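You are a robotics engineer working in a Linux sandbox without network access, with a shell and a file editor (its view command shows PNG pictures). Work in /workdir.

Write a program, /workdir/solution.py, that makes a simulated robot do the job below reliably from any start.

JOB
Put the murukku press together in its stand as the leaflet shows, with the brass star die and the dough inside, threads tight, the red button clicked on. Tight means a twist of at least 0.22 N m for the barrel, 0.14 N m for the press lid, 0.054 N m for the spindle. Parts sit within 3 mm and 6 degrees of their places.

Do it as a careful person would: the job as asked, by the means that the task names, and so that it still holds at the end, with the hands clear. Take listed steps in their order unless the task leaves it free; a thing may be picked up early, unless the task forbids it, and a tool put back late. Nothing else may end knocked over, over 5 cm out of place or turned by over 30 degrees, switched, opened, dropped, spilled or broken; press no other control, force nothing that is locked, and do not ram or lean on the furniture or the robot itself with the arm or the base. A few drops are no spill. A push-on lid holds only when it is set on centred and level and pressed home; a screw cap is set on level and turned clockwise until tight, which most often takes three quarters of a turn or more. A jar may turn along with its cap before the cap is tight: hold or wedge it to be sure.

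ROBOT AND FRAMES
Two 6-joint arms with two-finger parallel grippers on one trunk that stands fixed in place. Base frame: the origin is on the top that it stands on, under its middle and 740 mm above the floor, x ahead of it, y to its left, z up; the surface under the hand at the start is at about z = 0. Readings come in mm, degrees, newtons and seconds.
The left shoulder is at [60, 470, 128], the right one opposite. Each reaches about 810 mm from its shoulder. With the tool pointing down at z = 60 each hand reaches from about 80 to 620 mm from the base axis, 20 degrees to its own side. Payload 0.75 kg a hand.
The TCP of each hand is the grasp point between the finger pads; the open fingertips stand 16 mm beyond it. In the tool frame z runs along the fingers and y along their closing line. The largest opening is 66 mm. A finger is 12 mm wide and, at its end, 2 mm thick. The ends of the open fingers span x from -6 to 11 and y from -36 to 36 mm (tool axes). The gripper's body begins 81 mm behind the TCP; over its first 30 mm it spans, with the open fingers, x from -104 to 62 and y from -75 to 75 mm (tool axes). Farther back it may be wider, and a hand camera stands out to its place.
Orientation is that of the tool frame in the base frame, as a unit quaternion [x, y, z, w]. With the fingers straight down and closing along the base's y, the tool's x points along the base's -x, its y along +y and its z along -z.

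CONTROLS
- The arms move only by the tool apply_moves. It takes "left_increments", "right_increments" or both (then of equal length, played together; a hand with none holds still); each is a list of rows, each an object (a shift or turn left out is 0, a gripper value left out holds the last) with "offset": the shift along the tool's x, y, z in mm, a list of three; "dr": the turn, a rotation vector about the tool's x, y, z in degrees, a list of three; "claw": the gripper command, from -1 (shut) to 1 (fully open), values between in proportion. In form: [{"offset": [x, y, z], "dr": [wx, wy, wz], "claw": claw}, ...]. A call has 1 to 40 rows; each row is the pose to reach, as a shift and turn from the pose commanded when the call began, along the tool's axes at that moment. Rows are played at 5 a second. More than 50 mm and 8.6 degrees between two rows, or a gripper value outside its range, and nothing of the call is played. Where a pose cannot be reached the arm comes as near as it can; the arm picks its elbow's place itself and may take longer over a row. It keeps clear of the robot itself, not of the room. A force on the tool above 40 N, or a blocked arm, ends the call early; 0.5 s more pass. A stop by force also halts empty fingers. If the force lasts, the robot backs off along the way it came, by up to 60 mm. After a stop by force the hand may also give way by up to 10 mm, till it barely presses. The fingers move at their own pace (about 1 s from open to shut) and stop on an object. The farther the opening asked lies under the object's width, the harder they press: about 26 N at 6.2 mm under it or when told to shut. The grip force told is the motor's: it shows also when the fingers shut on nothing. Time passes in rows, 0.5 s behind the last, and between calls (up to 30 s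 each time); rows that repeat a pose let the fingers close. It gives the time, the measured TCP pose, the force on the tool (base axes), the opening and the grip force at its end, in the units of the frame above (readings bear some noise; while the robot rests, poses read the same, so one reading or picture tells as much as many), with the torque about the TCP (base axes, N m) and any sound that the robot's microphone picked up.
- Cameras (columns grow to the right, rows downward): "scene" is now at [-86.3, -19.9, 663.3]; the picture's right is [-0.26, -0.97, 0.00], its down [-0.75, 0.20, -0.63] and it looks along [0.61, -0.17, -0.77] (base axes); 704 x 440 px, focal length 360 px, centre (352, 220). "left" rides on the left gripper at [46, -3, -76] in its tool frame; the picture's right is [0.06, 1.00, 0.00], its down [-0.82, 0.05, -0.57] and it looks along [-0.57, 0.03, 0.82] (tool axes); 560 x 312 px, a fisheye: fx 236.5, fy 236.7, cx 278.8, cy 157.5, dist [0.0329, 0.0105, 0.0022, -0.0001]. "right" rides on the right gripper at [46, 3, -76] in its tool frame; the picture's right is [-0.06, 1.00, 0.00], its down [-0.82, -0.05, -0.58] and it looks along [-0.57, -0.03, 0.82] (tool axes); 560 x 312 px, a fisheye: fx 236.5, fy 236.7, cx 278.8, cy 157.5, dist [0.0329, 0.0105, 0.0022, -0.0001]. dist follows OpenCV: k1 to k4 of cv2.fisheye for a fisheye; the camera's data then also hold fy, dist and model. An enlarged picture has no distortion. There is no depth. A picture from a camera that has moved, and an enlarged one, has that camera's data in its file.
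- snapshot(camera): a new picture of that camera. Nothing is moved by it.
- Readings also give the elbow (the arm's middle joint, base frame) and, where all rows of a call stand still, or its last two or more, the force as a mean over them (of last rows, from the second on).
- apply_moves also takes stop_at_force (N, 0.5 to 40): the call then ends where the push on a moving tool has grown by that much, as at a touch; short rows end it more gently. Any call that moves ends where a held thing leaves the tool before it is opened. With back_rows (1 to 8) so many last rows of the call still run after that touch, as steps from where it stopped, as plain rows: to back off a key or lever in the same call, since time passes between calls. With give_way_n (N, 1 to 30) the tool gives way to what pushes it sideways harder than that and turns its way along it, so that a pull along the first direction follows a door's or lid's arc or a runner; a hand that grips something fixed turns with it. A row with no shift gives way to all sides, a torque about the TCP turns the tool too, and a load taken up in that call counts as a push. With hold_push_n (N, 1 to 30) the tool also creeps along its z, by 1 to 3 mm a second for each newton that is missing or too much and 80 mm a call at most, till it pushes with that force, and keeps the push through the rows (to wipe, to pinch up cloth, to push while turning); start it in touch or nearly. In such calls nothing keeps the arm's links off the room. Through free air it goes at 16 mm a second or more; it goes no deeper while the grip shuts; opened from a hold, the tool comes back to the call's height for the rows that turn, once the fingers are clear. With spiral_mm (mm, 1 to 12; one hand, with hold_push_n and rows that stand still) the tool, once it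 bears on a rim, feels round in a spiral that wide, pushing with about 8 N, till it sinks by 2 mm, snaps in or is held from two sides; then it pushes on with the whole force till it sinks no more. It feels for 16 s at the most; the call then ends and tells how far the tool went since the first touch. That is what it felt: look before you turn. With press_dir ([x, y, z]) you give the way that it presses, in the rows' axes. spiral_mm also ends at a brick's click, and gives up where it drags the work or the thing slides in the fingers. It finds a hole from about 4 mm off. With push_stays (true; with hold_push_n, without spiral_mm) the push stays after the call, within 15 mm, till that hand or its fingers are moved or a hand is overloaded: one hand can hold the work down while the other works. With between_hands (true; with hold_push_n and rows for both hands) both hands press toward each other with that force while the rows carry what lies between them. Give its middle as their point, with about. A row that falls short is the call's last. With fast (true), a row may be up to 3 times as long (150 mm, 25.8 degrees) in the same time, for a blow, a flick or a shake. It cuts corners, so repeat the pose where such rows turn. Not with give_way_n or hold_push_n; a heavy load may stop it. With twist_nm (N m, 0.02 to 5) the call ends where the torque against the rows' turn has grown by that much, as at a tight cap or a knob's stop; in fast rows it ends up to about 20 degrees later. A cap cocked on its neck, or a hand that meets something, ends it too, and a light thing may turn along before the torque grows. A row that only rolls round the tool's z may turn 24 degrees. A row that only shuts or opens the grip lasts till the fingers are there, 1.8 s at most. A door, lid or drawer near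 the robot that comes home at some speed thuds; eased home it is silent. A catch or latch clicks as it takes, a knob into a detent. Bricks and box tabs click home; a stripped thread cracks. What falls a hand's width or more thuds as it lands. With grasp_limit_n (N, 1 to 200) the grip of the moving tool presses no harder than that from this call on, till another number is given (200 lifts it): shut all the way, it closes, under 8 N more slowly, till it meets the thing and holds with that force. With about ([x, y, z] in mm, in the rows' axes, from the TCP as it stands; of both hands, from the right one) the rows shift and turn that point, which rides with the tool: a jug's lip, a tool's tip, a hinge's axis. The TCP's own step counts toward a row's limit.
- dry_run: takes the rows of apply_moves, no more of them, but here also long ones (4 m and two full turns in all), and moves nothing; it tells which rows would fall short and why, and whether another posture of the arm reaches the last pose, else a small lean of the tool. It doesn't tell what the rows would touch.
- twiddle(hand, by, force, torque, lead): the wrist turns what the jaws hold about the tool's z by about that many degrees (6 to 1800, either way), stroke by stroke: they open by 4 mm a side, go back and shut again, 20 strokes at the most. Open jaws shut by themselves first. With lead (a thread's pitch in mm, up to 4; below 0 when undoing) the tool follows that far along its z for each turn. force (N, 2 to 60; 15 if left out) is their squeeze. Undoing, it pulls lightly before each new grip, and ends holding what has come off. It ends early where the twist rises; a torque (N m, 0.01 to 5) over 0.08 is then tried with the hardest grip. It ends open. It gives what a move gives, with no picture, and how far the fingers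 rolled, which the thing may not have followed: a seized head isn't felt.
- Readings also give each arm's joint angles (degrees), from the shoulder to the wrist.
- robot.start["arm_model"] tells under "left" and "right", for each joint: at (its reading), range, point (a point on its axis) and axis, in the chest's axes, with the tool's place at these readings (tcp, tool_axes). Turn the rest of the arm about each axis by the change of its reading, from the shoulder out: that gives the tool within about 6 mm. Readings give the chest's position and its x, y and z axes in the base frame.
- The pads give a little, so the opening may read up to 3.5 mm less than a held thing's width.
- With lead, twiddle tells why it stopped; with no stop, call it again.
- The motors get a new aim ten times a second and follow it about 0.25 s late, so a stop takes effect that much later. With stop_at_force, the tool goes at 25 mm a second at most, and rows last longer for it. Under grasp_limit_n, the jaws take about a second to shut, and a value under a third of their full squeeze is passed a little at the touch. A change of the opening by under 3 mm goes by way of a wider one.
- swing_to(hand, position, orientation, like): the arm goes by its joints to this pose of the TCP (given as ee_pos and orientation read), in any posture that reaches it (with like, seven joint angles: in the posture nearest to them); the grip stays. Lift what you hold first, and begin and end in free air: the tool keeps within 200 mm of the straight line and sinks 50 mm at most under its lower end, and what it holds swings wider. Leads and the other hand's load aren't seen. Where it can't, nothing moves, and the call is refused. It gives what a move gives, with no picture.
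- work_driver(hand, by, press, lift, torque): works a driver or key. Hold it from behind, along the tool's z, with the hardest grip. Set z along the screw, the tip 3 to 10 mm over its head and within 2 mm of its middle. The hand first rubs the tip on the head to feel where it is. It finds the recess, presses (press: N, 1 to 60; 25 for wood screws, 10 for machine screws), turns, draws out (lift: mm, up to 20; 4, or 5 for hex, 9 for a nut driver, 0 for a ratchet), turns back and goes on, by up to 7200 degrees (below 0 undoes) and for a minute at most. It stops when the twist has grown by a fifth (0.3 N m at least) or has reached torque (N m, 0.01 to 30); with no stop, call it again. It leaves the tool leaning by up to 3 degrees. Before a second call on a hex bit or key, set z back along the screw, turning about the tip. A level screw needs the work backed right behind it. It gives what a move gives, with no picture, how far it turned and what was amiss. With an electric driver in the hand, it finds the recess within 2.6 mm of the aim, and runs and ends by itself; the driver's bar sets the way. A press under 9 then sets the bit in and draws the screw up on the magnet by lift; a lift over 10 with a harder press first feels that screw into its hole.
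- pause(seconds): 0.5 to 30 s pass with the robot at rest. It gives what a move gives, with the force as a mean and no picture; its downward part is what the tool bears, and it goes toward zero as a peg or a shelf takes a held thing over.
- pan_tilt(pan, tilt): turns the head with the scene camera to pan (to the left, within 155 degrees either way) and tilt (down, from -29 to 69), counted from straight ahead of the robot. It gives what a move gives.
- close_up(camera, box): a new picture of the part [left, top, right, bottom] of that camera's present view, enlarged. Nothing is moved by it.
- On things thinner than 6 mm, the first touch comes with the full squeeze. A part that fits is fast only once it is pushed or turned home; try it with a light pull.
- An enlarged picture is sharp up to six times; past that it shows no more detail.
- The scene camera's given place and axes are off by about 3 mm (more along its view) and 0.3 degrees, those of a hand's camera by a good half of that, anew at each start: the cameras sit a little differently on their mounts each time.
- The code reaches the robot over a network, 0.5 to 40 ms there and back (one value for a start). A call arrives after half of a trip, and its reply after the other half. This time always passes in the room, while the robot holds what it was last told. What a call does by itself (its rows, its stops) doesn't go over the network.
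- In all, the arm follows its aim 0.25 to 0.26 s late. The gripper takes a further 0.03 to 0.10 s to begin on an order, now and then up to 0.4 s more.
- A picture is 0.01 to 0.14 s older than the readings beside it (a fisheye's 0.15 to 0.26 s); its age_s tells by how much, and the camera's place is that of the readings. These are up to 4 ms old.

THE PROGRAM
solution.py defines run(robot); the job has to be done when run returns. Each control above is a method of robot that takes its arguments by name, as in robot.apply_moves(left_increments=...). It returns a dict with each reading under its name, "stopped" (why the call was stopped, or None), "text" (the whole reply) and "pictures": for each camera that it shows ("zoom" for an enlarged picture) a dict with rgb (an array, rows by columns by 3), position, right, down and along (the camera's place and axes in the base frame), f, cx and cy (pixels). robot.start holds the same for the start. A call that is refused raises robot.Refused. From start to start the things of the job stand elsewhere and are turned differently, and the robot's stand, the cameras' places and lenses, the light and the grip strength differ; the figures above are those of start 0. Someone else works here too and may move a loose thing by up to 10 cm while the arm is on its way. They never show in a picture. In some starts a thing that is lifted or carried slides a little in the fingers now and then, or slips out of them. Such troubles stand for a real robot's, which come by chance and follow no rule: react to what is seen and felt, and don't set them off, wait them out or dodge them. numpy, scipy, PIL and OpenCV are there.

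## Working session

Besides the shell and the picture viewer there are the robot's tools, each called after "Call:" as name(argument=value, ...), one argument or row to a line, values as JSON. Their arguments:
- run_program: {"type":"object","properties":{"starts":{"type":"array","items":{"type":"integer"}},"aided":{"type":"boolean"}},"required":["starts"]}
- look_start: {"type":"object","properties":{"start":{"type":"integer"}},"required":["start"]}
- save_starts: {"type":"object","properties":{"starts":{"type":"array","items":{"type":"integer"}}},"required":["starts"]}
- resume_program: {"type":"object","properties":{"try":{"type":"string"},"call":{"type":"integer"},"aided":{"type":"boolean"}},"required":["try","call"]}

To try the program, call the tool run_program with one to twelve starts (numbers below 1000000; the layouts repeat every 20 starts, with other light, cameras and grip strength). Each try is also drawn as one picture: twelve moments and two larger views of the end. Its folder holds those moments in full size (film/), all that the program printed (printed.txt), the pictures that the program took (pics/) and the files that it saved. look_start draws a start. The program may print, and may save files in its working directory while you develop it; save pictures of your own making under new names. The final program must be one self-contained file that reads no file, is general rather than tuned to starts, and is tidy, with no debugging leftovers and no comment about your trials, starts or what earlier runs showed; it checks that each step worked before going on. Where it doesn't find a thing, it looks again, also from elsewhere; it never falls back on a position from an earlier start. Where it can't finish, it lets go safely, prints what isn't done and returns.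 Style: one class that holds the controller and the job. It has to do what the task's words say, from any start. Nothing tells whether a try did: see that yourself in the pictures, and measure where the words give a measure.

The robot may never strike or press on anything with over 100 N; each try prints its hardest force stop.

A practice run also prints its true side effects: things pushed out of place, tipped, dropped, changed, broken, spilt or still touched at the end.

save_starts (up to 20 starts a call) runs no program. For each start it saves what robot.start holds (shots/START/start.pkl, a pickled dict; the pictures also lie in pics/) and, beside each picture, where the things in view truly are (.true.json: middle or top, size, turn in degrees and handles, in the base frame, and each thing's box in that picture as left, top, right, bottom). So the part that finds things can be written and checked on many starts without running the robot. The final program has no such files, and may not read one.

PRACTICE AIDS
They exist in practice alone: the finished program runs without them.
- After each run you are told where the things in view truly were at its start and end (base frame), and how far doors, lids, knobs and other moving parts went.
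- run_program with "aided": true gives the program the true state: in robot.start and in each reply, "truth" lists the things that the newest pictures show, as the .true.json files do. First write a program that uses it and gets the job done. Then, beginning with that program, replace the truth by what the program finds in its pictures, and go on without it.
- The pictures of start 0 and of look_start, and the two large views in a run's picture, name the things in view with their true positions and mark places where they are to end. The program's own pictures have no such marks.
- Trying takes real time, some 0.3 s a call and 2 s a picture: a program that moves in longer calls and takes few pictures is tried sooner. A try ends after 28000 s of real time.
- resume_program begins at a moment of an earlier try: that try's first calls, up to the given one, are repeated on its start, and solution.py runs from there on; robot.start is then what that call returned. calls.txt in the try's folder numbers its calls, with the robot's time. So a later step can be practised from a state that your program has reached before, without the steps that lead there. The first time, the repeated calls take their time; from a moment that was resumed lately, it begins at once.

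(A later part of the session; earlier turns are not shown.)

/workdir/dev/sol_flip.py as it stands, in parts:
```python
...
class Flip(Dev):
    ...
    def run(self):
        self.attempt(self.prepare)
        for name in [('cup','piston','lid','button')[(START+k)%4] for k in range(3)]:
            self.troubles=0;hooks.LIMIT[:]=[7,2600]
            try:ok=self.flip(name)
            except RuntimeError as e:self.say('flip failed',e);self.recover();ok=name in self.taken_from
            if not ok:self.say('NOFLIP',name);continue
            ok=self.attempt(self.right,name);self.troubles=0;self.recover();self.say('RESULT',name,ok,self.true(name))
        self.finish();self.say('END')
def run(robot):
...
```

Call:
run_program(
  starts=[123,124,125,126,127,128,129,130,131,132,133,134],
)

```text
start 123: the program ran to its end; ended at 793 s after 565 calls; force stops 0; side effects: none; picture: runs/030_start123/film.png
truly, at the start (base frame, mm): die cup middle [327.0, -86.0, 26.0], turned -96.0 degrees; star die middle [425.0, 330.0, 26.0], turned -90.0 degrees; dough roll middle [525.0, -110.0, 42.0], turned 55.0 degrees; piston middle [219.0, -46.0, 28.0], turned -164.0 degrees; press crank middle [220.0, -213.0, 36.0], turned -80.0 degrees; barrel middle [348.0, 338.0, 60.0], turned -107.0 degrees; press lid middle [355.0, -318.0, 26.0], turned -20.0 degrees; spindle middle [415.0, -170.0, 59.0], turned -90.0 degrees; end button middle [424.0, -330.0, 20.0], turned -40.0 degrees; sev die middle [425.0, 410.0, 26.0], turned -90.0 degrees; ribbon die middle [425.0, 250.0, 26.0], turned -90.0 degrees; leaflet middle [628.0, 280.0, 145.0], turned -90.0 degrees
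truly, at the end (base frame, mm): die cup middle [395.0, 80.0, 42.0], turned -92.0 degrees; press crank middle [409.0, 50.0, 238.0], turned -65.0 degrees; barrel middle [395.0, 80.0, 93.0], turned -149.0 degrees; press lid middle [395.0, 80.0, 145.0], turned -8.0 degrees; spindle middle [395.0, 80.0, 190.0], turned -61.0 degrees; end button middle [395.0, 80.0, 235.0], turned 91.0 degrees; sev die middle [425.0, 410.0, 26.0], turned -90.0 degrees; ribbon die middle [425.0, 250.0, 26.0], turned -90.0 degrees; leaflet middle [628.0, 280.0, 145.0], turned -90.0 degrees
The barrel is tight: the wrist reads 0.58 N m, its own friction included.
The lid is tight: the wrist reads 0.36 N m, its own friction included.
The spindle is tight: the wrist reads 0.29 N m, its own friction included.
the button is not where it was
The press is put together.

start 124: the program ran to its end; ended at 860 s after 646 calls; force stops 0; side effects: none; picture: runs/030_start124/film.png
truly, at the start (base frame, mm): die cup middle [268.0, 230.0, 24.0], turned 168.0 degrees; star die middle [425.0, 330.0, 26.0], turned -90.0 degrees; dough roll middle [286.0, 142.0, 42.0], turned -142.0 degrees; piston middle [267.0, -92.0, 30.0], turned 33.0 degrees; press crank middle [364.0, -78.0, 36.0], turned -96.0 degrees; barrel middle [265.0, 388.0, 60.0], turned -144.0 degrees; press lid middle [385.0, -357.0, 26.0], turned 101.0 degrees; spindle middle [415.0, -170.0, 59.0], turned -90.0 degrees; end button middle [464.0, -194.0, 20.0], turned 175.0 degrees; iron stand middle [395.0, 80.0, 26.0], turned -90.0 degrees; ribbon die middle [425.0, 250.0, 26.0], turned -90.0 degrees; press board middle [460.0, 80.0, 19.0], turned -90.0 degrees; leaflet middle [628.0, 280.0, 145.0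], turned -90.0 degrees; sev die middle [425.0, 410.0, 26.0], turned -90.0 degrees
truly, at the end (base frame, mm): die cup middle [395.0, 80.0, 42.0], turned 148.0 degrees; press crank middle [405.0, 49.0, 238.0], turned -72.0 degrees; barrel middle [395.0, 80.0, 93.0], turned 173.0 degrees; press lid middle [395.0, 80.0, 145.0], turned 96.0 degrees; spindle middle [395.0, 80.0, 190.0], turned -72.0 degrees; end button middle [395.0, 80.0, 235.0], turned 115.0 degrees; sev die middle [425.0, 410.0, 26.0], turned -90.0 degrees; ribbon die middle [425.0, 250.0, 26.0], turned -90.0 degrees; leaflet middle [628.0, 280.0, 145.0], turned -90.0 degrees
The barrel is tight: the wrist reads 0.41 N m, its own friction included.
The lid is tight: the wrist reads 0.45 N m, its own friction included.
The spindle is tight: the wrist reads 0.27 N m, its own friction included.
The press is put together.

start 125: the program ran to its end; ended at 827 s after 616 calls; force stops 0; side effects: none; picture: runs/030_start125/film.png
truly, at the start (base frame, mm): die cup middle [204.0, 14.0, 24.0], turned -179.0 degrees; star die middle [425.0, 330.0, 26.0], turned -90.0 degrees; dough roll middle [222.0, -140.0, 42.0], turned 58.0 degrees; piston middle [472.0, -348.0, 28.0], turned 84.0 degrees; press crank middle [513.0, -133.0, 36.0], turned 71.0 degrees; barrel middle [321.0, 400.0, 60.0], turned 14.0 degrees; press lid middle [525.0, 11.0, 26.0], turned -50.0 degrees; spindle middle [415.0, -170.0, 59.0], turned -90.0 degrees; end button middle [294.0, 14.0, 20.0], turned 63.0 degrees; iron stand middle [395.0, 80.0, 26.0], turned -90.0 degrees; ribbon die middle [425.0, 250.0, 26.0], turned -90.0 degrees; press board middle [460.0, 80.0, 19.0], turned -90.0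 degrees; leaflet middle [628.0, 280.0, 145.0], turned -90.0 degrees; sev die middle [425.0, 410.0, 26.0], turned -90.0 degrees
truly, at the end (base frame, mm): die cup middle [395.0, 80.0, 42.0], turned -152.0 degrees; press crank middle [415.0, 53.0, 238.0], turned -53.0 degrees; barrel middle [395.0, 80.0, 93.0], turned -26.0 degrees; press lid middle [395.0, 80.0, 145.0], turned -54.0 degrees; spindle middle [395.0, 80.0, 190.0], turned -53.0 degrees; end button middle [396.0, 80.0, 235.0], turned 84.0 degrees; sev die middle [425.0, 410.0, 26.0], turned -90.0 degrees; ribbon die middle [425.0, 250.0, 26.0], turned -90.0 degrees; leaflet middle [628.0, 280.0, 145.0], turned -90.0 degrees
The barrel is tight: the wrist reads 0.46 N m, its own friction included.
The lid is tight: the wrist reads 0.37 N m, its own friction included.
The spindle is tight: the wrist reads 0.29 N m, its own friction included.
The press is put together.

start 126: the program ran to its end; ended at 864 s after 632 calls; force stops 0; side effects: none; picture: runs/030_start126/film.png
truly, at the start (base frame, mm): die cup middle [344.0, 296.0, 24.0], turned -146.0 degrees; star die middle [425.0, 280.0, 26.0], turned -90.0 degrees; dough roll middle [478.0, -129.0, 42.0], turned -131.0 degrees; piston middle [199.0, 23.0, 28.0], turned -176.0 degrees; press crank middle [292.0, -191.0, 36.0], turned -19.0 degrees; barrel middle [227.0, 124.0, 60.0], turned -178.0 degrees; press lid middle [226.0, -49.0, 26.0], turned 159.0 degrees; spindle middle [415.0, -220.0, 59.0], turned -90.0 degrees; end button middle [209.0, -143.0, 20.0], turned -14.0 degrees; iron stand middle [395.0, 30.0, 26.0], turned -90.0 degrees; ribbon die middle [425.0, 200.0, 26.0], turned -90.0 degrees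; press board middle [460.0, 30.0, 19.0], turned -90.0 degrees; leaflet middle [628.0, 230.0, 145.0], turned -90.0 degrees; sev die middle [425.0, 360.0, 26.0], turned -90.0 degrees
truly, at the end (base frame, mm): die cup middle [395.0, 30.0, 42.0], turned -153.0 degrees; press crank middle [415.0, 56.0, 238.0], turned 52.0 degrees; barrel middle [395.0, 30.0, 93.0], turned 170.0 degrees; press lid middle [395.0, 30.0, 145.0], turned 153.0 degrees; spindle middle [395.0, 30.0, 190.0], turned -128.0 degrees; end button middle [395.0, 30.0, 235.0], turned 3.0 degrees; sev die middle [425.0, 360.0, 26.0], turned -90.0 degrees; ribbon die middle [425.0, 200.0, 26.0], turned -90.0 degrees; leaflet middle [628.0, 230.0, 145.0], turned -90.0 degrees
the cup is not where it was
The barrel is tight: the wrist reads 0.55 N m, its own friction included.
the lid does not sit right
The lid is tight: the wrist reads 0.38 N m, its own friction included.
The spindle is tight: the wrist reads 0.31 N m, its own friction included.
The press is put together.

start 127: the program ran to its end; ended at 883 s after 665 calls; force stops 0; side effects: none; picture: runs/030_start127/film.png
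truly, at the start (base frame, mm): die cup middle [219.0, 33.0, 24.0], turned 70.0 degrees; star die middle [425.0, 330.0, 26.0], turned -90.0 degrees; dough roll middle [197.0, 195.0, 42.0], turned 176.0 degrees; piston middle [247.0, -248.0, 28.0], turned -35.0 degrees; press crank middle [403.0, -219.0, 36.0], turned 177.0 degrees; barrel middle [339.0, 303.0, 60.0], turned -103.0 degrees; press lid middle [204.0, -116.0, 26.0], turned -129.0 degrees; spindle middle [415.0, -170.0, 59.0], turned -90.0 degrees; end button middle [301.0, -29.0, 22.0], turned 35.0 degrees; iron stand middle [395.0, 80.0, 26.0], turned -90.0 degrees; ribbon die middle [425.0, 250.0, 26.0], turned -90.0 degrees; press board middle [460.0, 80.0, 19.0], turned -90.0 degrees; leaflet middle [628.0, 280.0, 145.0], turned -90.0 degrees; sev die middle [425.0, 410.0, 26.0], turned -90.0 degrees
truly, at the end (base frame, mm): die cup middle [395.0, 80.0, 42.0], turned 88.0 degrees; press crank middle [415.0, 53.0, 238.0], turned -53.0 degrees; barrel middle [395.0, 80.0, 93.0], turned -143.0 degrees; press lid middle [395.0, 80.0, 145.0], turned 160.0 degrees; spindle middle [395.0, 80.0, 190.0], turned -54.0 degrees; end button middle [395.0, 80.0, 235.0], turned 55.0 degrees; sev die middle [425.0, 410.0, 26.0], turned -90.0 degrees; ribbon die middle [425.0, 250.0, 26.0], turned -90.0 degrees; leaflet middle [628.0, 280.0, 145.0], turned -90.0 degrees
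The barrel is tight: the wrist reads 0.45 N m, its own friction included.
The lid is tight: the wrist reads 0.34 N m, its own friction included.
The spindle is tight: the wrist reads 0.25 N m, its own friction included.
The press is put together.

start 128: the program ran to its end; ended at 961 s after 697 calls; force stops 0; side effects: none; picture: runs/030_start128/film.png
truly, at the start (base frame, mm): die cup middle [205.0, 208.0, 24.0], turned 135.0 degrees; star die middle [425.0, 280.0, 26.0], turned -90.0 degrees; dough roll middle [219.0, -198.0, 42.0], turned 53.0 degrees; piston middle [272.0, -322.0, 28.0], turned -147.0 degrees; press crank middle [539.0, -93.0, 36.0], turned 104.0 degrees; barrel middle [331.0, 273.0, 60.0], turned -80.0 degrees; press lid middle [440.0, -388.0, 26.0], turned -39.0 degrees; spindle middle [415.0, -220.0, 59.0], turned -90.0 degrees; end button middle [365.0, -133.0, 20.0], turned -57.0 degrees; iron stand middle [395.0, 30.0, 26.0], turned -90.0 degrees; press board middle [460.0, 30.0, 19.0], turned -90.0 degrees; ribbon die middle [425.0, 200.0, 26.0], turned -90.0 degrees; leaflet middle [628.0, 230.0, 145.0], turned -90.0 degrees; sev die middle [425.0, 360.0, 26.0], turned -90.0 degrees
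truly, at the end (base frame, mm): die cup middle [395.0, 30.0, 42.0], turned 148.0 degrees; press crank middle [419.0, 7.0, 238.0], turned -44.0 degrees; barrel middle [395.0, 30.0, 93.0], turned -103.0 degrees; press lid middle [395.0, 30.0, 145.0], turned -19.0 degrees; spindle middle [395.0, 30.0, 190.0], turned -43.0 degrees; end button middle [395.0, 30.0, 235.0], turned -44.0 degrees; sev die middle [425.0, 360.0, 26.0], turned -90.0 degrees; ribbon die middle [425.0, 200.0, 26.0], turned -90.0 degrees; leaflet middle [628.0, 230.0, 145.0], turned -90.0 degrees
The barrel is tight: the wrist reads 0.46 N m, its own friction included.
the dough is not where it was
The lid is tight: the wrist reads 0.52 N m, its own friction included.
The spindle is tight: the wrist reads 0.29 N m, its own friction included.
The press is put together.

start 129: the program ran to its end; ended at 794 s after 579 calls; force stops 0; side effects: none; picture: runs/030_start129/film.png
truly, at the start (base frame, mm): die cup middle [244.0, 167.0, 24.0], turned 94.0 degrees; star die middle [425.0, 330.0, 26.0], turned -90.0 degrees; dough roll middle [507.0, -246.0, 42.0], turned -151.0 degrees; piston middle [359.0, -80.0, 28.0], turned 5.0 degrees; press crank middle [487.0, -58.0, 36.0], turned 89.0 degrees; barrel middle [303.0, 391.0, 60.0], turned 70.0 degrees; press lid middle [208.0, -194.0, 26.0], turned 81.0 degrees; spindle middle [415.0, -170.0, 59.0], turned -90.0 degrees; end button middle [240.0, 6.0, 20.0], turned -104.0 degrees; iron stand middle [395.0, 80.0, 26.0], turned -90.0 degrees; ribbon die middle [425.0, 250.0, 26.0], turned -90.0 degrees; press board middle [460.0, 80.0, 19.0], turned -90.0 degrees; leaflet middle [628.0, 280.0, 145.0], turned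 -90.0 degrees; sev die middle [425.0, 410.0, 26.0], turned -90.0 degrees
truly, at the end (base frame, mm): die cup middle [395.0, 80.0, 42.0], turned 88.0 degrees; press crank middle [414.0, 52.0, 238.0], turned -56.0 degrees; barrel middle [395.0, 80.0, 93.0], turned 29.0 degrees; press lid middle [395.0, 80.0, 145.0], turned 111.0 degrees; spindle middle [395.0, 80.0, 190.0], turned -56.0 degrees; end button middle [395.0, 80.0, 235.0], turned -79.0 degrees; sev die middle [425.0, 410.0, 26.0], turned -90.0 degrees; ribbon die middle [425.0, 250.0, 26.0], turned -90.0 degrees; leaflet middle [628.0, 280.0, 145.0], turned -90.0 degrees
The barrel is tight: the wrist reads 0.50 N m, its own friction included.
The lid is tight: the wrist reads 0.35 N m, its own friction included.
The spindle is tight: the wrist reads 0.28 N m, its own friction included.
The press is put together.

start 130: the program ran to its end; ended at 894 s after 630 calls; force stops 0; side effects: none; picture: runs/030_start130/film.png
truly, at the start (base frame, mm): die cup middle [196.0, 163.0, 24.0], turned 74.0 degrees; star die middle [425.0, 330.0, 26.0], turned -90.0 degrees; dough roll middle [260.0, -21.0, 42.0], turned -158.0 degrees; piston middle [239.0, -249.0, 28.0], turned -88.0 degrees; press crank middle [467.0, -204.0, 36.0], turned 81.0 degrees; barrel middle [331.0, 340.0, 60.0], turned -56.0 degrees; press lid middle [293.0, -159.0, 26.0], turned -179.0 degrees; spindle middle [415.0, -170.0, 59.0], turned -90.0 degrees; end button middle [199.0, -136.0, 20.0], turned -123.0 degrees; iron stand middle [395.0, 80.0, 26.0], turned -90.0 degrees; press board middle [460.0, 80.0, 19.0], turned -90.0 degrees; ribbon die middle [425.0, 250.0, 26.0], turned -90.0 degrees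; leaflet middle [628.0, 280.0, 145.0], turned -90.0 degrees; sev die middle [425.0, 410.0, 26.0], turned -90.0 degrees
truly, at the end (base frame, mm): die cup middle [395.0, 80.0, 42.0], turned 87.0 degrees; press crank middle [414.0, 53.0, 238.0], turned -55.0 degrees; barrel middle [395.0, 80.0, 93.0], turned -89.0 degrees; press lid middle [395.0, 80.0, 145.0], turned -70.0 degrees; spindle middle [395.0, 80.0, 190.0], turned -55.0 degrees; end button middle [395.0, 80.0, 235.0], turned -97.0 degrees; sev die middle [425.0, 410.0, 26.0], turned -90.0 degrees; ribbon die middle [425.0, 250.0, 26.0], turned -90.0 degrees; leaflet middle [628.0, 280.0, 145.0], turned -90.0 degrees
The barrel is tight: the wrist reads 0.46 N m, its own friction included.
The lid is tight: the wrist reads 0.35 N m, its own friction included.
The spindle is tight: the wrist reads 0.34 N m, its own friction included.
The press is put together.

start 131: the program ran to its end; ended at 896 s after 650 calls; force stops 0; side effects: none; picture: runs/030_start131/film.png
truly, at the start (base frame, mm): die cup middle [200.0, 291.0, 24.0], turned -22.0 degrees; star die middle [425.0, 330.0, 26.0], turned -90.0 degrees; dough roll middle [249.0, 92.0, 42.0], turned 148.0 degrees; piston middle [479.0, -331.0, 28.0], turned 155.0 degrees; press crank middle [283.0, -273.0, 36.0], turned 85.0 degrees; barrel middle [138.0, 240.0, 24.0], turned 88.0 degrees; press lid middle [298.0, -89.0, 28.0], turned 36.0 degrees; spindle middle [415.0, -170.0, 59.0], turned -90.0 degrees; end button middle [380.0, -21.0, 20.0], turned -152.0 degrees; iron stand middle [395.0, 80.0, 26.0], turned -90.0 degrees; ribbon die middle [425.0, 250.0, 26.0], turned -90.0 degrees; press board middle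 [460.0, 80.0, 19.0], turned -90.0 degrees; leaflet middle [628.0, 280.0, 145.0], turned -90.0 degrees; sev die middle [425.0, 410.0, 26.0], turned -90.0 degrees
truly, at the end (base frame, mm): die cup middle [395.0, 80.0, 42.0], turned -32.0 degrees; press crank middle [412.0, 51.0, 238.0], turned -60.0 degrees; barrel middle [395.0, 80.0, 93.0], turned -136.0 degrees; press lid middle [395.0, 80.0, 145.0], turned 67.0 degrees; spindle middle [395.0, 80.0, 190.0], turned -60.0 degrees; end button middle [395.0, 80.0, 235.0], turned 156.0 degrees; sev die middle [425.0, 410.0, 26.0], turned -90.0 degrees; ribbon die middle [425.0, 250.0, 26.0], turned -90.0 degrees; leaflet middle [628.0, 280.0, 145.0], turned -90.0 degrees
The barrel is tight: the wrist reads 0.56 N m, its own friction included.
The lid is tight: the wrist reads 0.35 N m, its own friction included.
The spindle is tight: the wrist reads 0.29 N m, its own friction included.
The press is put together.

start 132: the program ran to its end; ended at 863 s after 617 calls; force stops 0; side effects: none; picture: runs/030_start132/film.png
truly, at the start (base frame, mm): die cup middle [258.0, 55.0, 24.0], turned 41.0 degrees; star die middle [425.0, 330.0, 26.0], turned -90.0 degrees; dough roll middle [346.0, -98.0, 42.0], turned 95.0 degrees; piston middle [220.0, -211.0, 28.0], turned 76.0 degrees; press crank middle [205.0, -118.0, 36.0], turned 68.0 degrees; barrel middle [294.0, 313.0, 60.0], turned 69.0 degrees; press lid middle [482.0, -119.0, 26.0], turned -164.0 degrees; spindle middle [415.0, -170.0, 59.0], turned -90.0 degrees; end button middle [536.0, -236.0, 20.0], turned -33.0 degrees; iron stand middle [395.0, 80.0, 26.0], turned -90.0 degrees; press board middle [460.0, 80.0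, 19.0], turned -90.0 degrees; ribbon die middle [425.0, 250.0, 26.0], turned -90.0 degrees; leaflet middle [628.0, 280.0, 145.0], turned -90.0 degrees; sev die middle [425.0, 410.0, 26.0], turned -90.0 degrees
truly, at the end (base frame, mm): die cup middle [395.0, 80.0, 42.0], turned 27.0 degrees; press crank middle [413.0, 52.0, 238.0], turned -57.0 degrees; barrel middle [395.0, 80.0, 93.0], turned 36.0 degrees; press lid middle [395.0, 80.0, 145.0], turned -114.0 degrees; spindle middle [395.0, 80.0, 190.0], turned -58.0 degrees; end button middle [395.0, 80.0, 235.0], turned -94.0 degrees; sev die middle [425.0, 410.0, 26.0], turned -90.0 degrees; ribbon die middle [425.0, 250.0, 26.0], turned -90.0 degrees; leaflet middle [628.0, 280.0, 145.0], turned -90.0 degrees
The barrel is tight: the wrist reads 0.44 N m, its own friction included.
The lid is tight: the wrist reads 0.34 N m, its own friction included.
The spindle is tight: the wrist reads 0.28 N m, its own friction included.
The press is put together.

start 133: the program ran to its end; ended at 877 s after 589 calls; force stops 0; side effects: none; picture: runs/030_start133/film.png
truly, at the start (base frame, mm): die cup middle [165.0, -134.0, 24.0], turned 77.0 degrees; star die middle [375.0, 280.0, 26.0], turned -90.0 degrees; dough roll middle [448.0, -276.0, 42.0], turned 8.0 degrees; piston middle [134.0, -236.0, 24.0], turned 7.0 degrees; press crank middle [262.0, -358.0, 36.0], turned -149.0 degrees; barrel middle [259.0, 228.0, 60.0], turned -117.0 degrees; press lid middle [151.0, 63.0, 26.0], turned 106.0 degrees; spindle middle [365.0, -220.0, 59.0], turned -90.0 degrees; end button middle [352.0, -308.0, 20.0], turned 99.0 degrees; sev die middle [375.0, 360.0, 26.0], turned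 -90.0 degrees; leaflet middle [578.0, 230.0, 145.0], turned -90.0 degrees; ribbon die middle [375.0, 200.0, 26.0], turned -90.0 degrees
truly, at the end (base frame, mm): die cup middle [345.0, 30.0, 42.0], turned 87.0 degrees; press crank middle [368.0, 6.0, 238.0], turned -46.0 degrees; barrel middle [345.0, 30.0, 93.0], turned -129.0 degrees; press lid middle [345.0, 30.0, 145.0], turned 140.0 degrees; spindle middle [345.0, 30.0, 190.0], turned -46.0 degrees; end button middle [345.0, 30.0, 235.0], turned -163.0 degrees; sev die middle [375.0, 360.0, 26.0], turned -90.0 degrees; ribbon die middle [375.0, 200.0, 26.0], turned -90.0 degrees; leaflet middle [578.0, 230.0, 145.0], turned -90.0 degrees
The barrel is tight: the wrist reads 0.42 N m, its own friction included.
the lid is not where it was
The lid is tight: the wrist reads 0.35 N m, its own friction included.
The spindle is tight: the wrist reads 0.35 N m, its own friction included.
The press is put together.

start 134: the program ran to its end; ended at 936 s after 728 calls; force stops 0; side effects: none; picture: runs/030_start134/film.png
truly, at the start (base frame, mm): die cup middle [332.0, 320.0, 24.0], turned 5.0 degrees; star die middle [425.0, 230.0, 26.0], turned -90.0 degrees; dough roll middle [267.0, -79.0, 42.0], turned 171.0 degrees; piston middle [185.0, -280.0, 24.0], turned 74.0 degrees; press crank middle [202.0, -35.0, 36.0], turned 95.0 degrees; barrel middle [277.0, 84.0, 60.0], turned -138.0 degrees; press lid middle [482.0, -245.0, 26.0], turned 18.0 degrees; spindle middle [415.0, -270.0, 59.0], turned -90.0 degrees; end button middle [473.0, -353.0, 20.0], turned 142.0 degrees; iron stand middle [395.0, -20.0, 26.0], turned -90.0 degrees; ribbon die middle [425.0, 150.0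, 26.0], turned -90.0 degrees; press board middle [460.0, -20.0, 19.0], turned -90.0 degrees; leaflet middle [628.0, 180.0, 145.0], turned -90.0 degrees; sev die middle [425.0, 310.0, 26.0], turned -90.0 degrees
truly, at the end (base frame, mm): die cup middle [395.0, -20.0, 42.0], turned -32.0 degrees; star die middle [395.0, -20.0, 44.0], turned -125.0 degrees; dough roll middle [396.0, -18.0, 76.0], turned 156.0 degrees; piston middle [395.0, -20.0, 122.0], turned -48.0 degrees; press crank middle [403.0, 12.0, 238.0], turned 76.0 degrees; barrel middle [395.0, -20.0, 93.0], turned -137.0 degrees; press lid middle [395.0, -20.0, 145.0], turned 14.0 degrees; spindle middle [395.0, -20.0, 190.0], turned -44.0 degrees; end button middle [395.0, -20.0, 235.0], turned 175.0 degrees; sev die middle [425.0, 310.0, 26.0], turned -90.0 degrees; ribbon die middle [425.0, 150.0, 26.0], turned -90.0 degrees
the barrel has slipped
The barrel is tight: the wrist reads 0.44 N m, its own friction included.
The lid is tight: the wrist reads 0.34 N m, its own friction included.
The spindle is tight: the wrist reads 0.34 N m, its own friction included.
The press is put together.
```

```bash
cd /workdir; sync; ls runs/030_start126 runs/030_start126/film; ls runs/030_start126/pics | wc -l; head -20 runs/030_start126/calls.txt
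```

```text
runs/030_start126:
calls.txt
film
film.png
pics
printed.txt
solution.py

runs/030_start126/film:
00_0s.png
01_33s.png
02_58s.png
03_99s.png
04_139s.png
05_213s.png
06_267s.png
07_378s.png
08_526s.png
09_698s.png
10_775s.png
11_864s.png
338
1 7.6 s apply_moves
2 7.6 s close_up
3 14.1 s apply_moves
4 14.1 s close_up
5 15.4 s pan_tilt
6 15.4 s snapshot
7 15.4 s close_up
8 15.4 s close_up
9 15.5 s close_up
10 15.5 s close_up
11 15.5 s close_up
12 15.5 s close_up
13 19.6 s pause
14 19.6 s snapshot
15 20.8 s pause
16 20.8 s snapshot
17 25.6 s apply_moves
18 26.6 s pause
19 27.6 s pause
20 27.6 s snapshot
```

View /workdir/runs/030_start134/film.png

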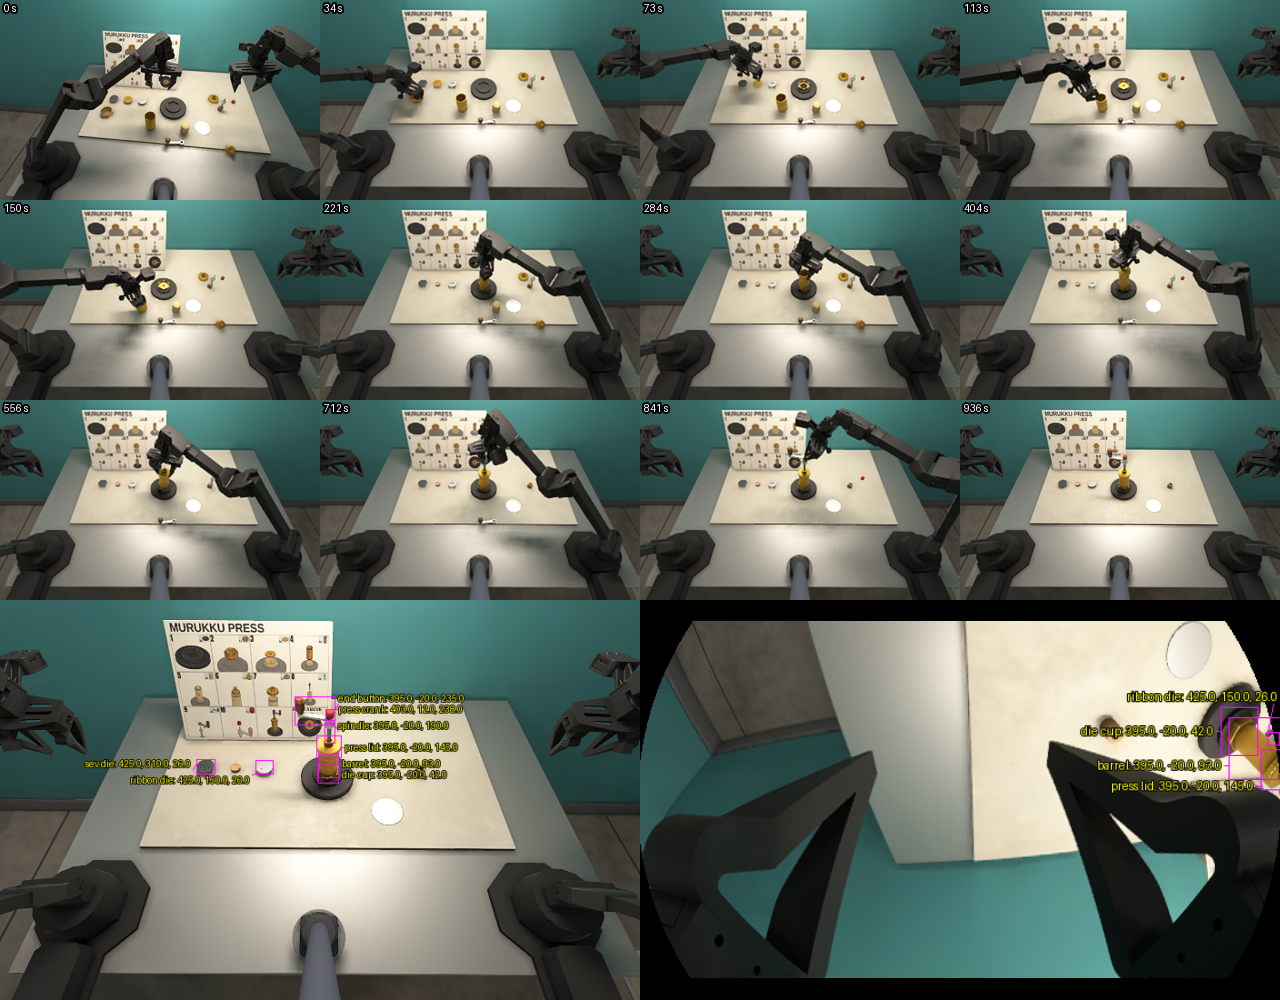

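View /workdir/runs/030_start126/film.png

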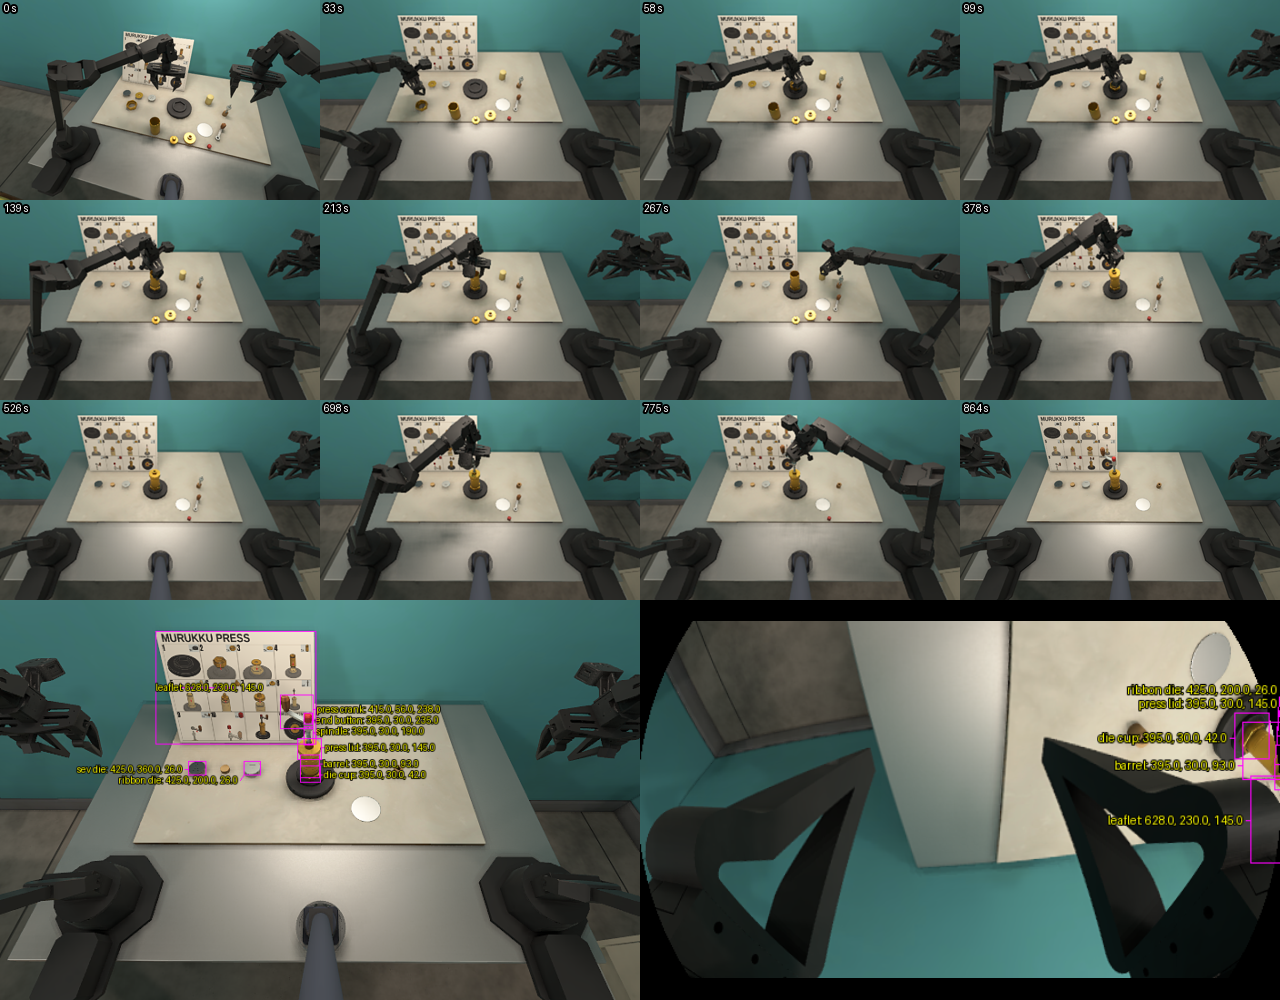

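```bash
cd /workdir && cat > dev/pics.py <<'EOF'
import sys, glob, re, os, numpy as np, cv2
run, cols, scale, a, b = sys.argv[1], int(sys.argv[2]), float(sys.argv[3]), int(sys.argv[4]), int(sys.argv[5])
n, s = run.split('_'); d = f'/workdir/runs/{n}_start{s}'
fs = sorted(glob.glob(d + '/pics/*.png') + glob.glob(d + '/pics/*.jpg'), key=lambda f: int(os.path.basename(f).split('_')[0]))
fs = [f for f in fs if a <= int(os.path.basename(f).split('_')[0]) <= b][::int(sys.argv[6]) if len(sys.argv) > 6 else 1]
S = int(560 * scale); W = np.zeros((S * -(-len(fs) // cols), S * cols, 3), np.uint8)
for k, f in enumerate(fs):
    im = cv2.imread(f); r = S / max(im.shape[:2]); im = cv2.resize(im, None, fx=r, fy=r, interpolation=cv2.INTER_AREA)[:S, :S]
    cv2.putText(im, os.path.basename(f)[:-4], (3, 14), 0, .5, (0, 0, 255), 1)
    W[k // cols * S:k // cols * S + im.shape[0], k % cols * S:k % cols * S + im.shape[1]] = im
cv2.imwrite('/workdir/tmp/a.png', W); print(len(fs))
EOF
ls runs/030_start126/pics | sed -n '1,8p;160,170p'; awk '$2>345 && $2<440' runs/030_start126/calls.txt | tr '\n' ';'; echo; awk '$2<=345 && ($4=="snapshot"||$4=="close_up")' runs/030_start126/calls.txt | wc -l
```

```text
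000_left.json
000_left.png
000_right.json
000_right.png
000_scene.json
000_scene.png
003_zoom.json
003_zoom.png
299_zoom.png
304_left.json
304_left.png
305_zoom.json
305_zoom.png
308_left.json
308_left.png
309_zoom.json
309_zoom.png
313_zoom.json
313_zoom.png
271 346.4 s apply_moves;272 347.4 s pause;273 347.4 s snapshot;274 347.6 s close_up;275 349.1 s apply_moves;276 350.1 s pause;277 351.1 s pause;278 351.1 s close_up;279 352.4 s apply_moves;280 353.4 s pause;281 353.4 s close_up;282 354.8 s apply_moves;283 355.9 s apply_moves;284 358.7 s apply_moves;285 359.7 s pause;286 359.7 s snapshot;287 359.9 s close_up;288 361.8 s apply_moves;289 362.5 s apply_moves;290 363.2 s apply_moves;291 364.1 s apply_moves;292 364.9 s apply_moves;293 365.6 s apply_moves;294 366.6 s pause;295 366.6 s close_up;296 367.7 s apply_moves;297 368.6 s apply_moves;298 369.6 s pause;299 370.6 s pause;300 370.6 s close_up;301 372.4 s apply_moves;302 373.5 s apply_moves;303 374.5 s pause;304 374.5 s close_up;305 376.0 s apply_moves;306 376.9 s apply_moves;307 378.2 s apply_moves;308 379.2 s pause;309 379.2 s snapshot;310 379.5 s close_up;311 381.2 s apply_moves;312 382.2 s pause;313 382.2 s snapshot;314 382.4 s close_up;315 383.9 s apply_moves;316 384.8 s apply_moves;317 386.3 s apply_moves;318 389.4 s apply_moves;319 390.4 s pause;320 390.4 s snapshot;321 390.6 s close_up;322 392.1 s apply_moves;323 393.1 s pause;324 393.1 s close_up;325 394.5 s apply_moves;326 395.5 s pause;327 395.5 s close_up;328 396.9 s apply_moves;329 398.1 s apply_moves;330 399.8 s apply_moves;331 400.8 s pause;332 400.8 s snapshot;333 401.0 s close_up;334 402.7 s apply_moves;335 403.4 s apply_moves;336 404.1 s apply_moves;337 405.1 s pause;338 406.1 s pause;339 406.2 s close_up;340 407.7 s apply_moves;341 408.8 s apply_moves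;342 409.8 s pause;343 409.9 s close_up;344 411.4 s apply_moves;345 412.3 s apply_moves;346 413.6 s apply_moves;347 414.6 s pause;348 414.6 s snapshot;349 414.8 s close_up;350 417.8 s apply_moves;351 418.8 s pause;352 418.8 s snapshot;353 419.0 s close_up;354 420.7 s apply_moves;355 421.7 s pause;356 421.7 s close_up;357 423.2 s apply_moves;358 425.3 s apply_moves;359 426.3 s pause;360 427.3 s pause;361 427.3 s close_up;362 429.1 s apply_moves;
79
```

```bash
cd /workdir && python dev/pics.py 030_126 5 0.62 294 352
```

```text
17
```

View /workdir/tmp/a.png

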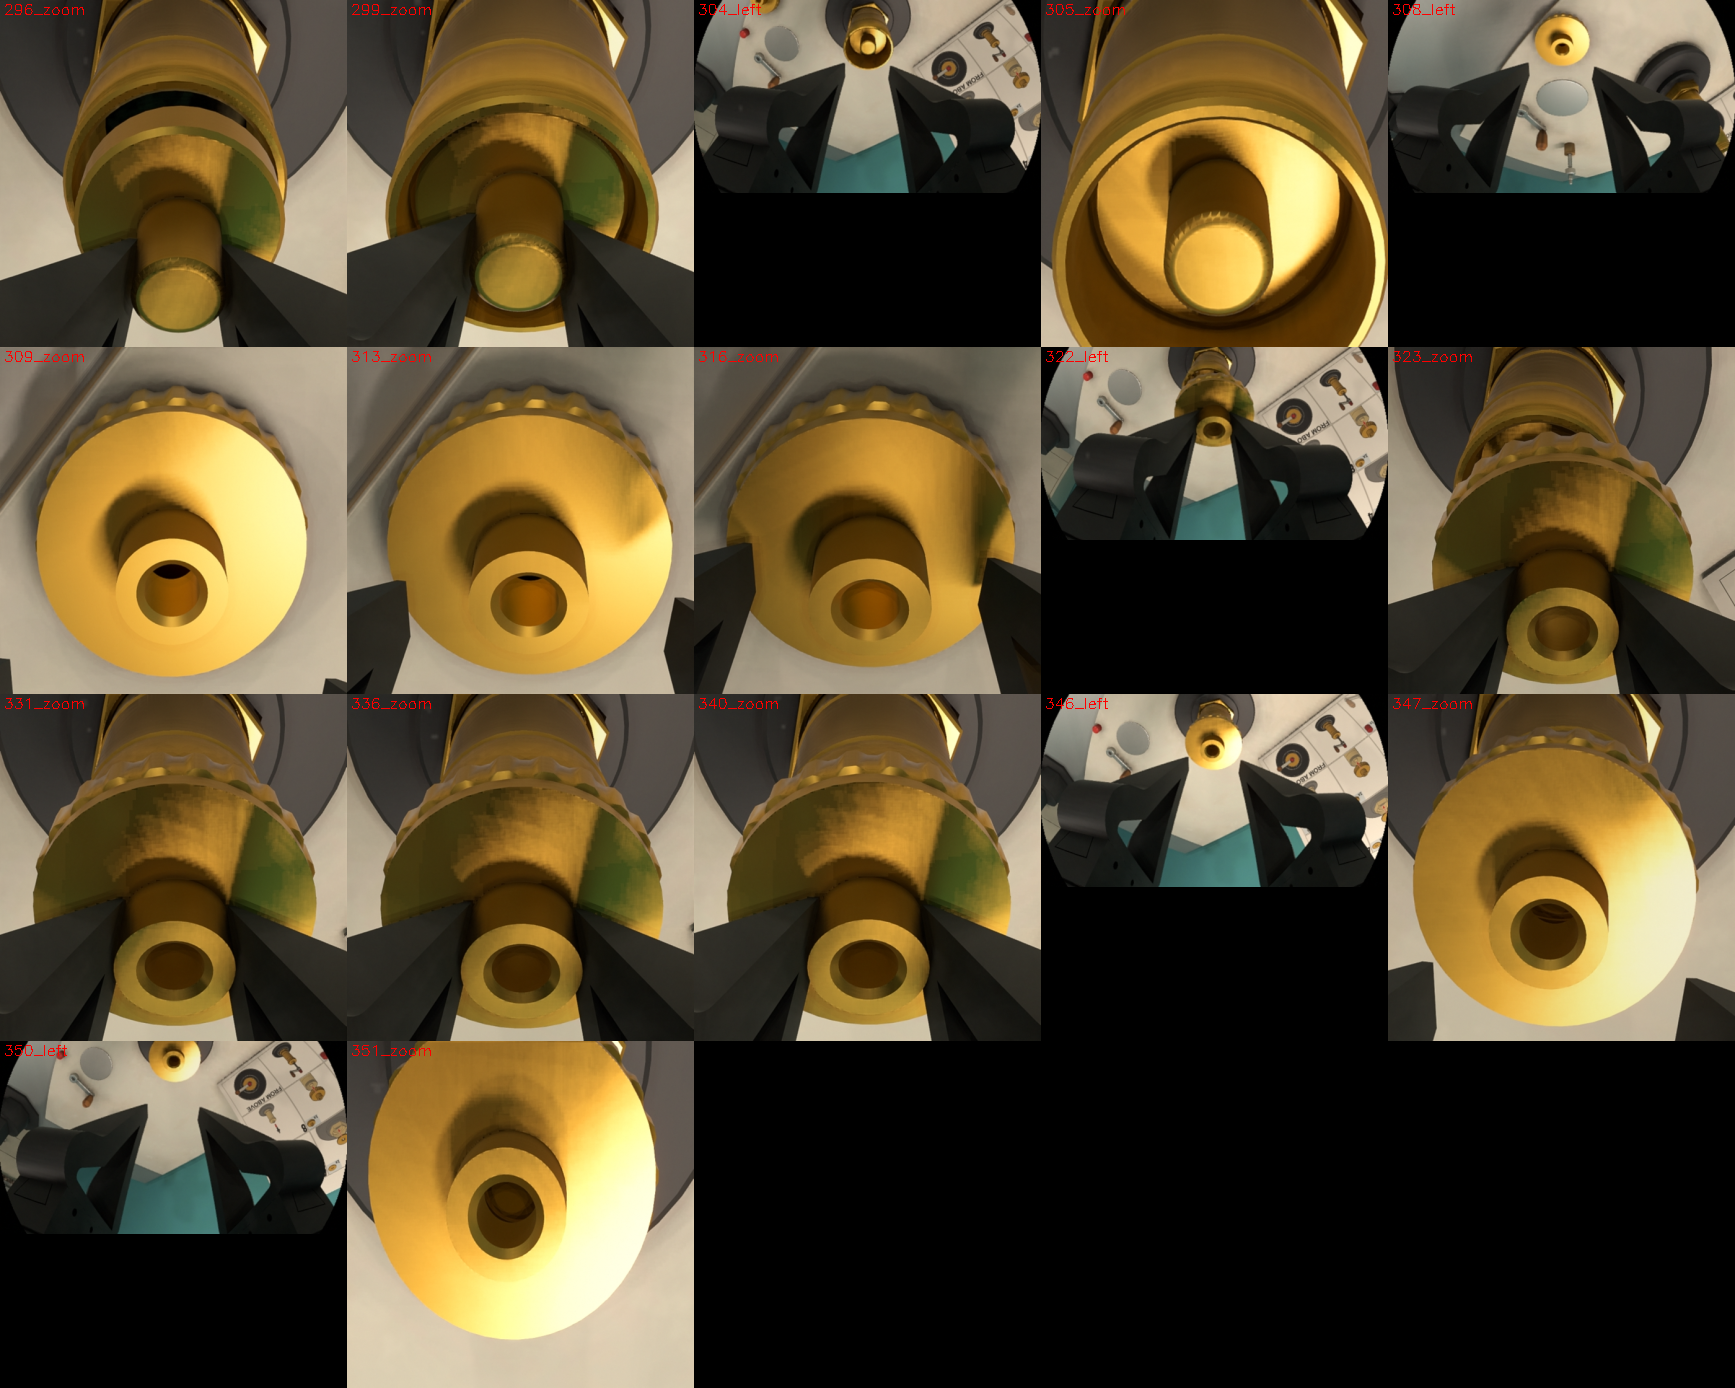

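```bash
cd /workdir && sed -i 's/        self.finish();self.say/        self.attempt(self.finish);self.say/' dev/sol_flip.py && cp dev/sol_flip.py solution.py && sync
```

```text
(no output)
```

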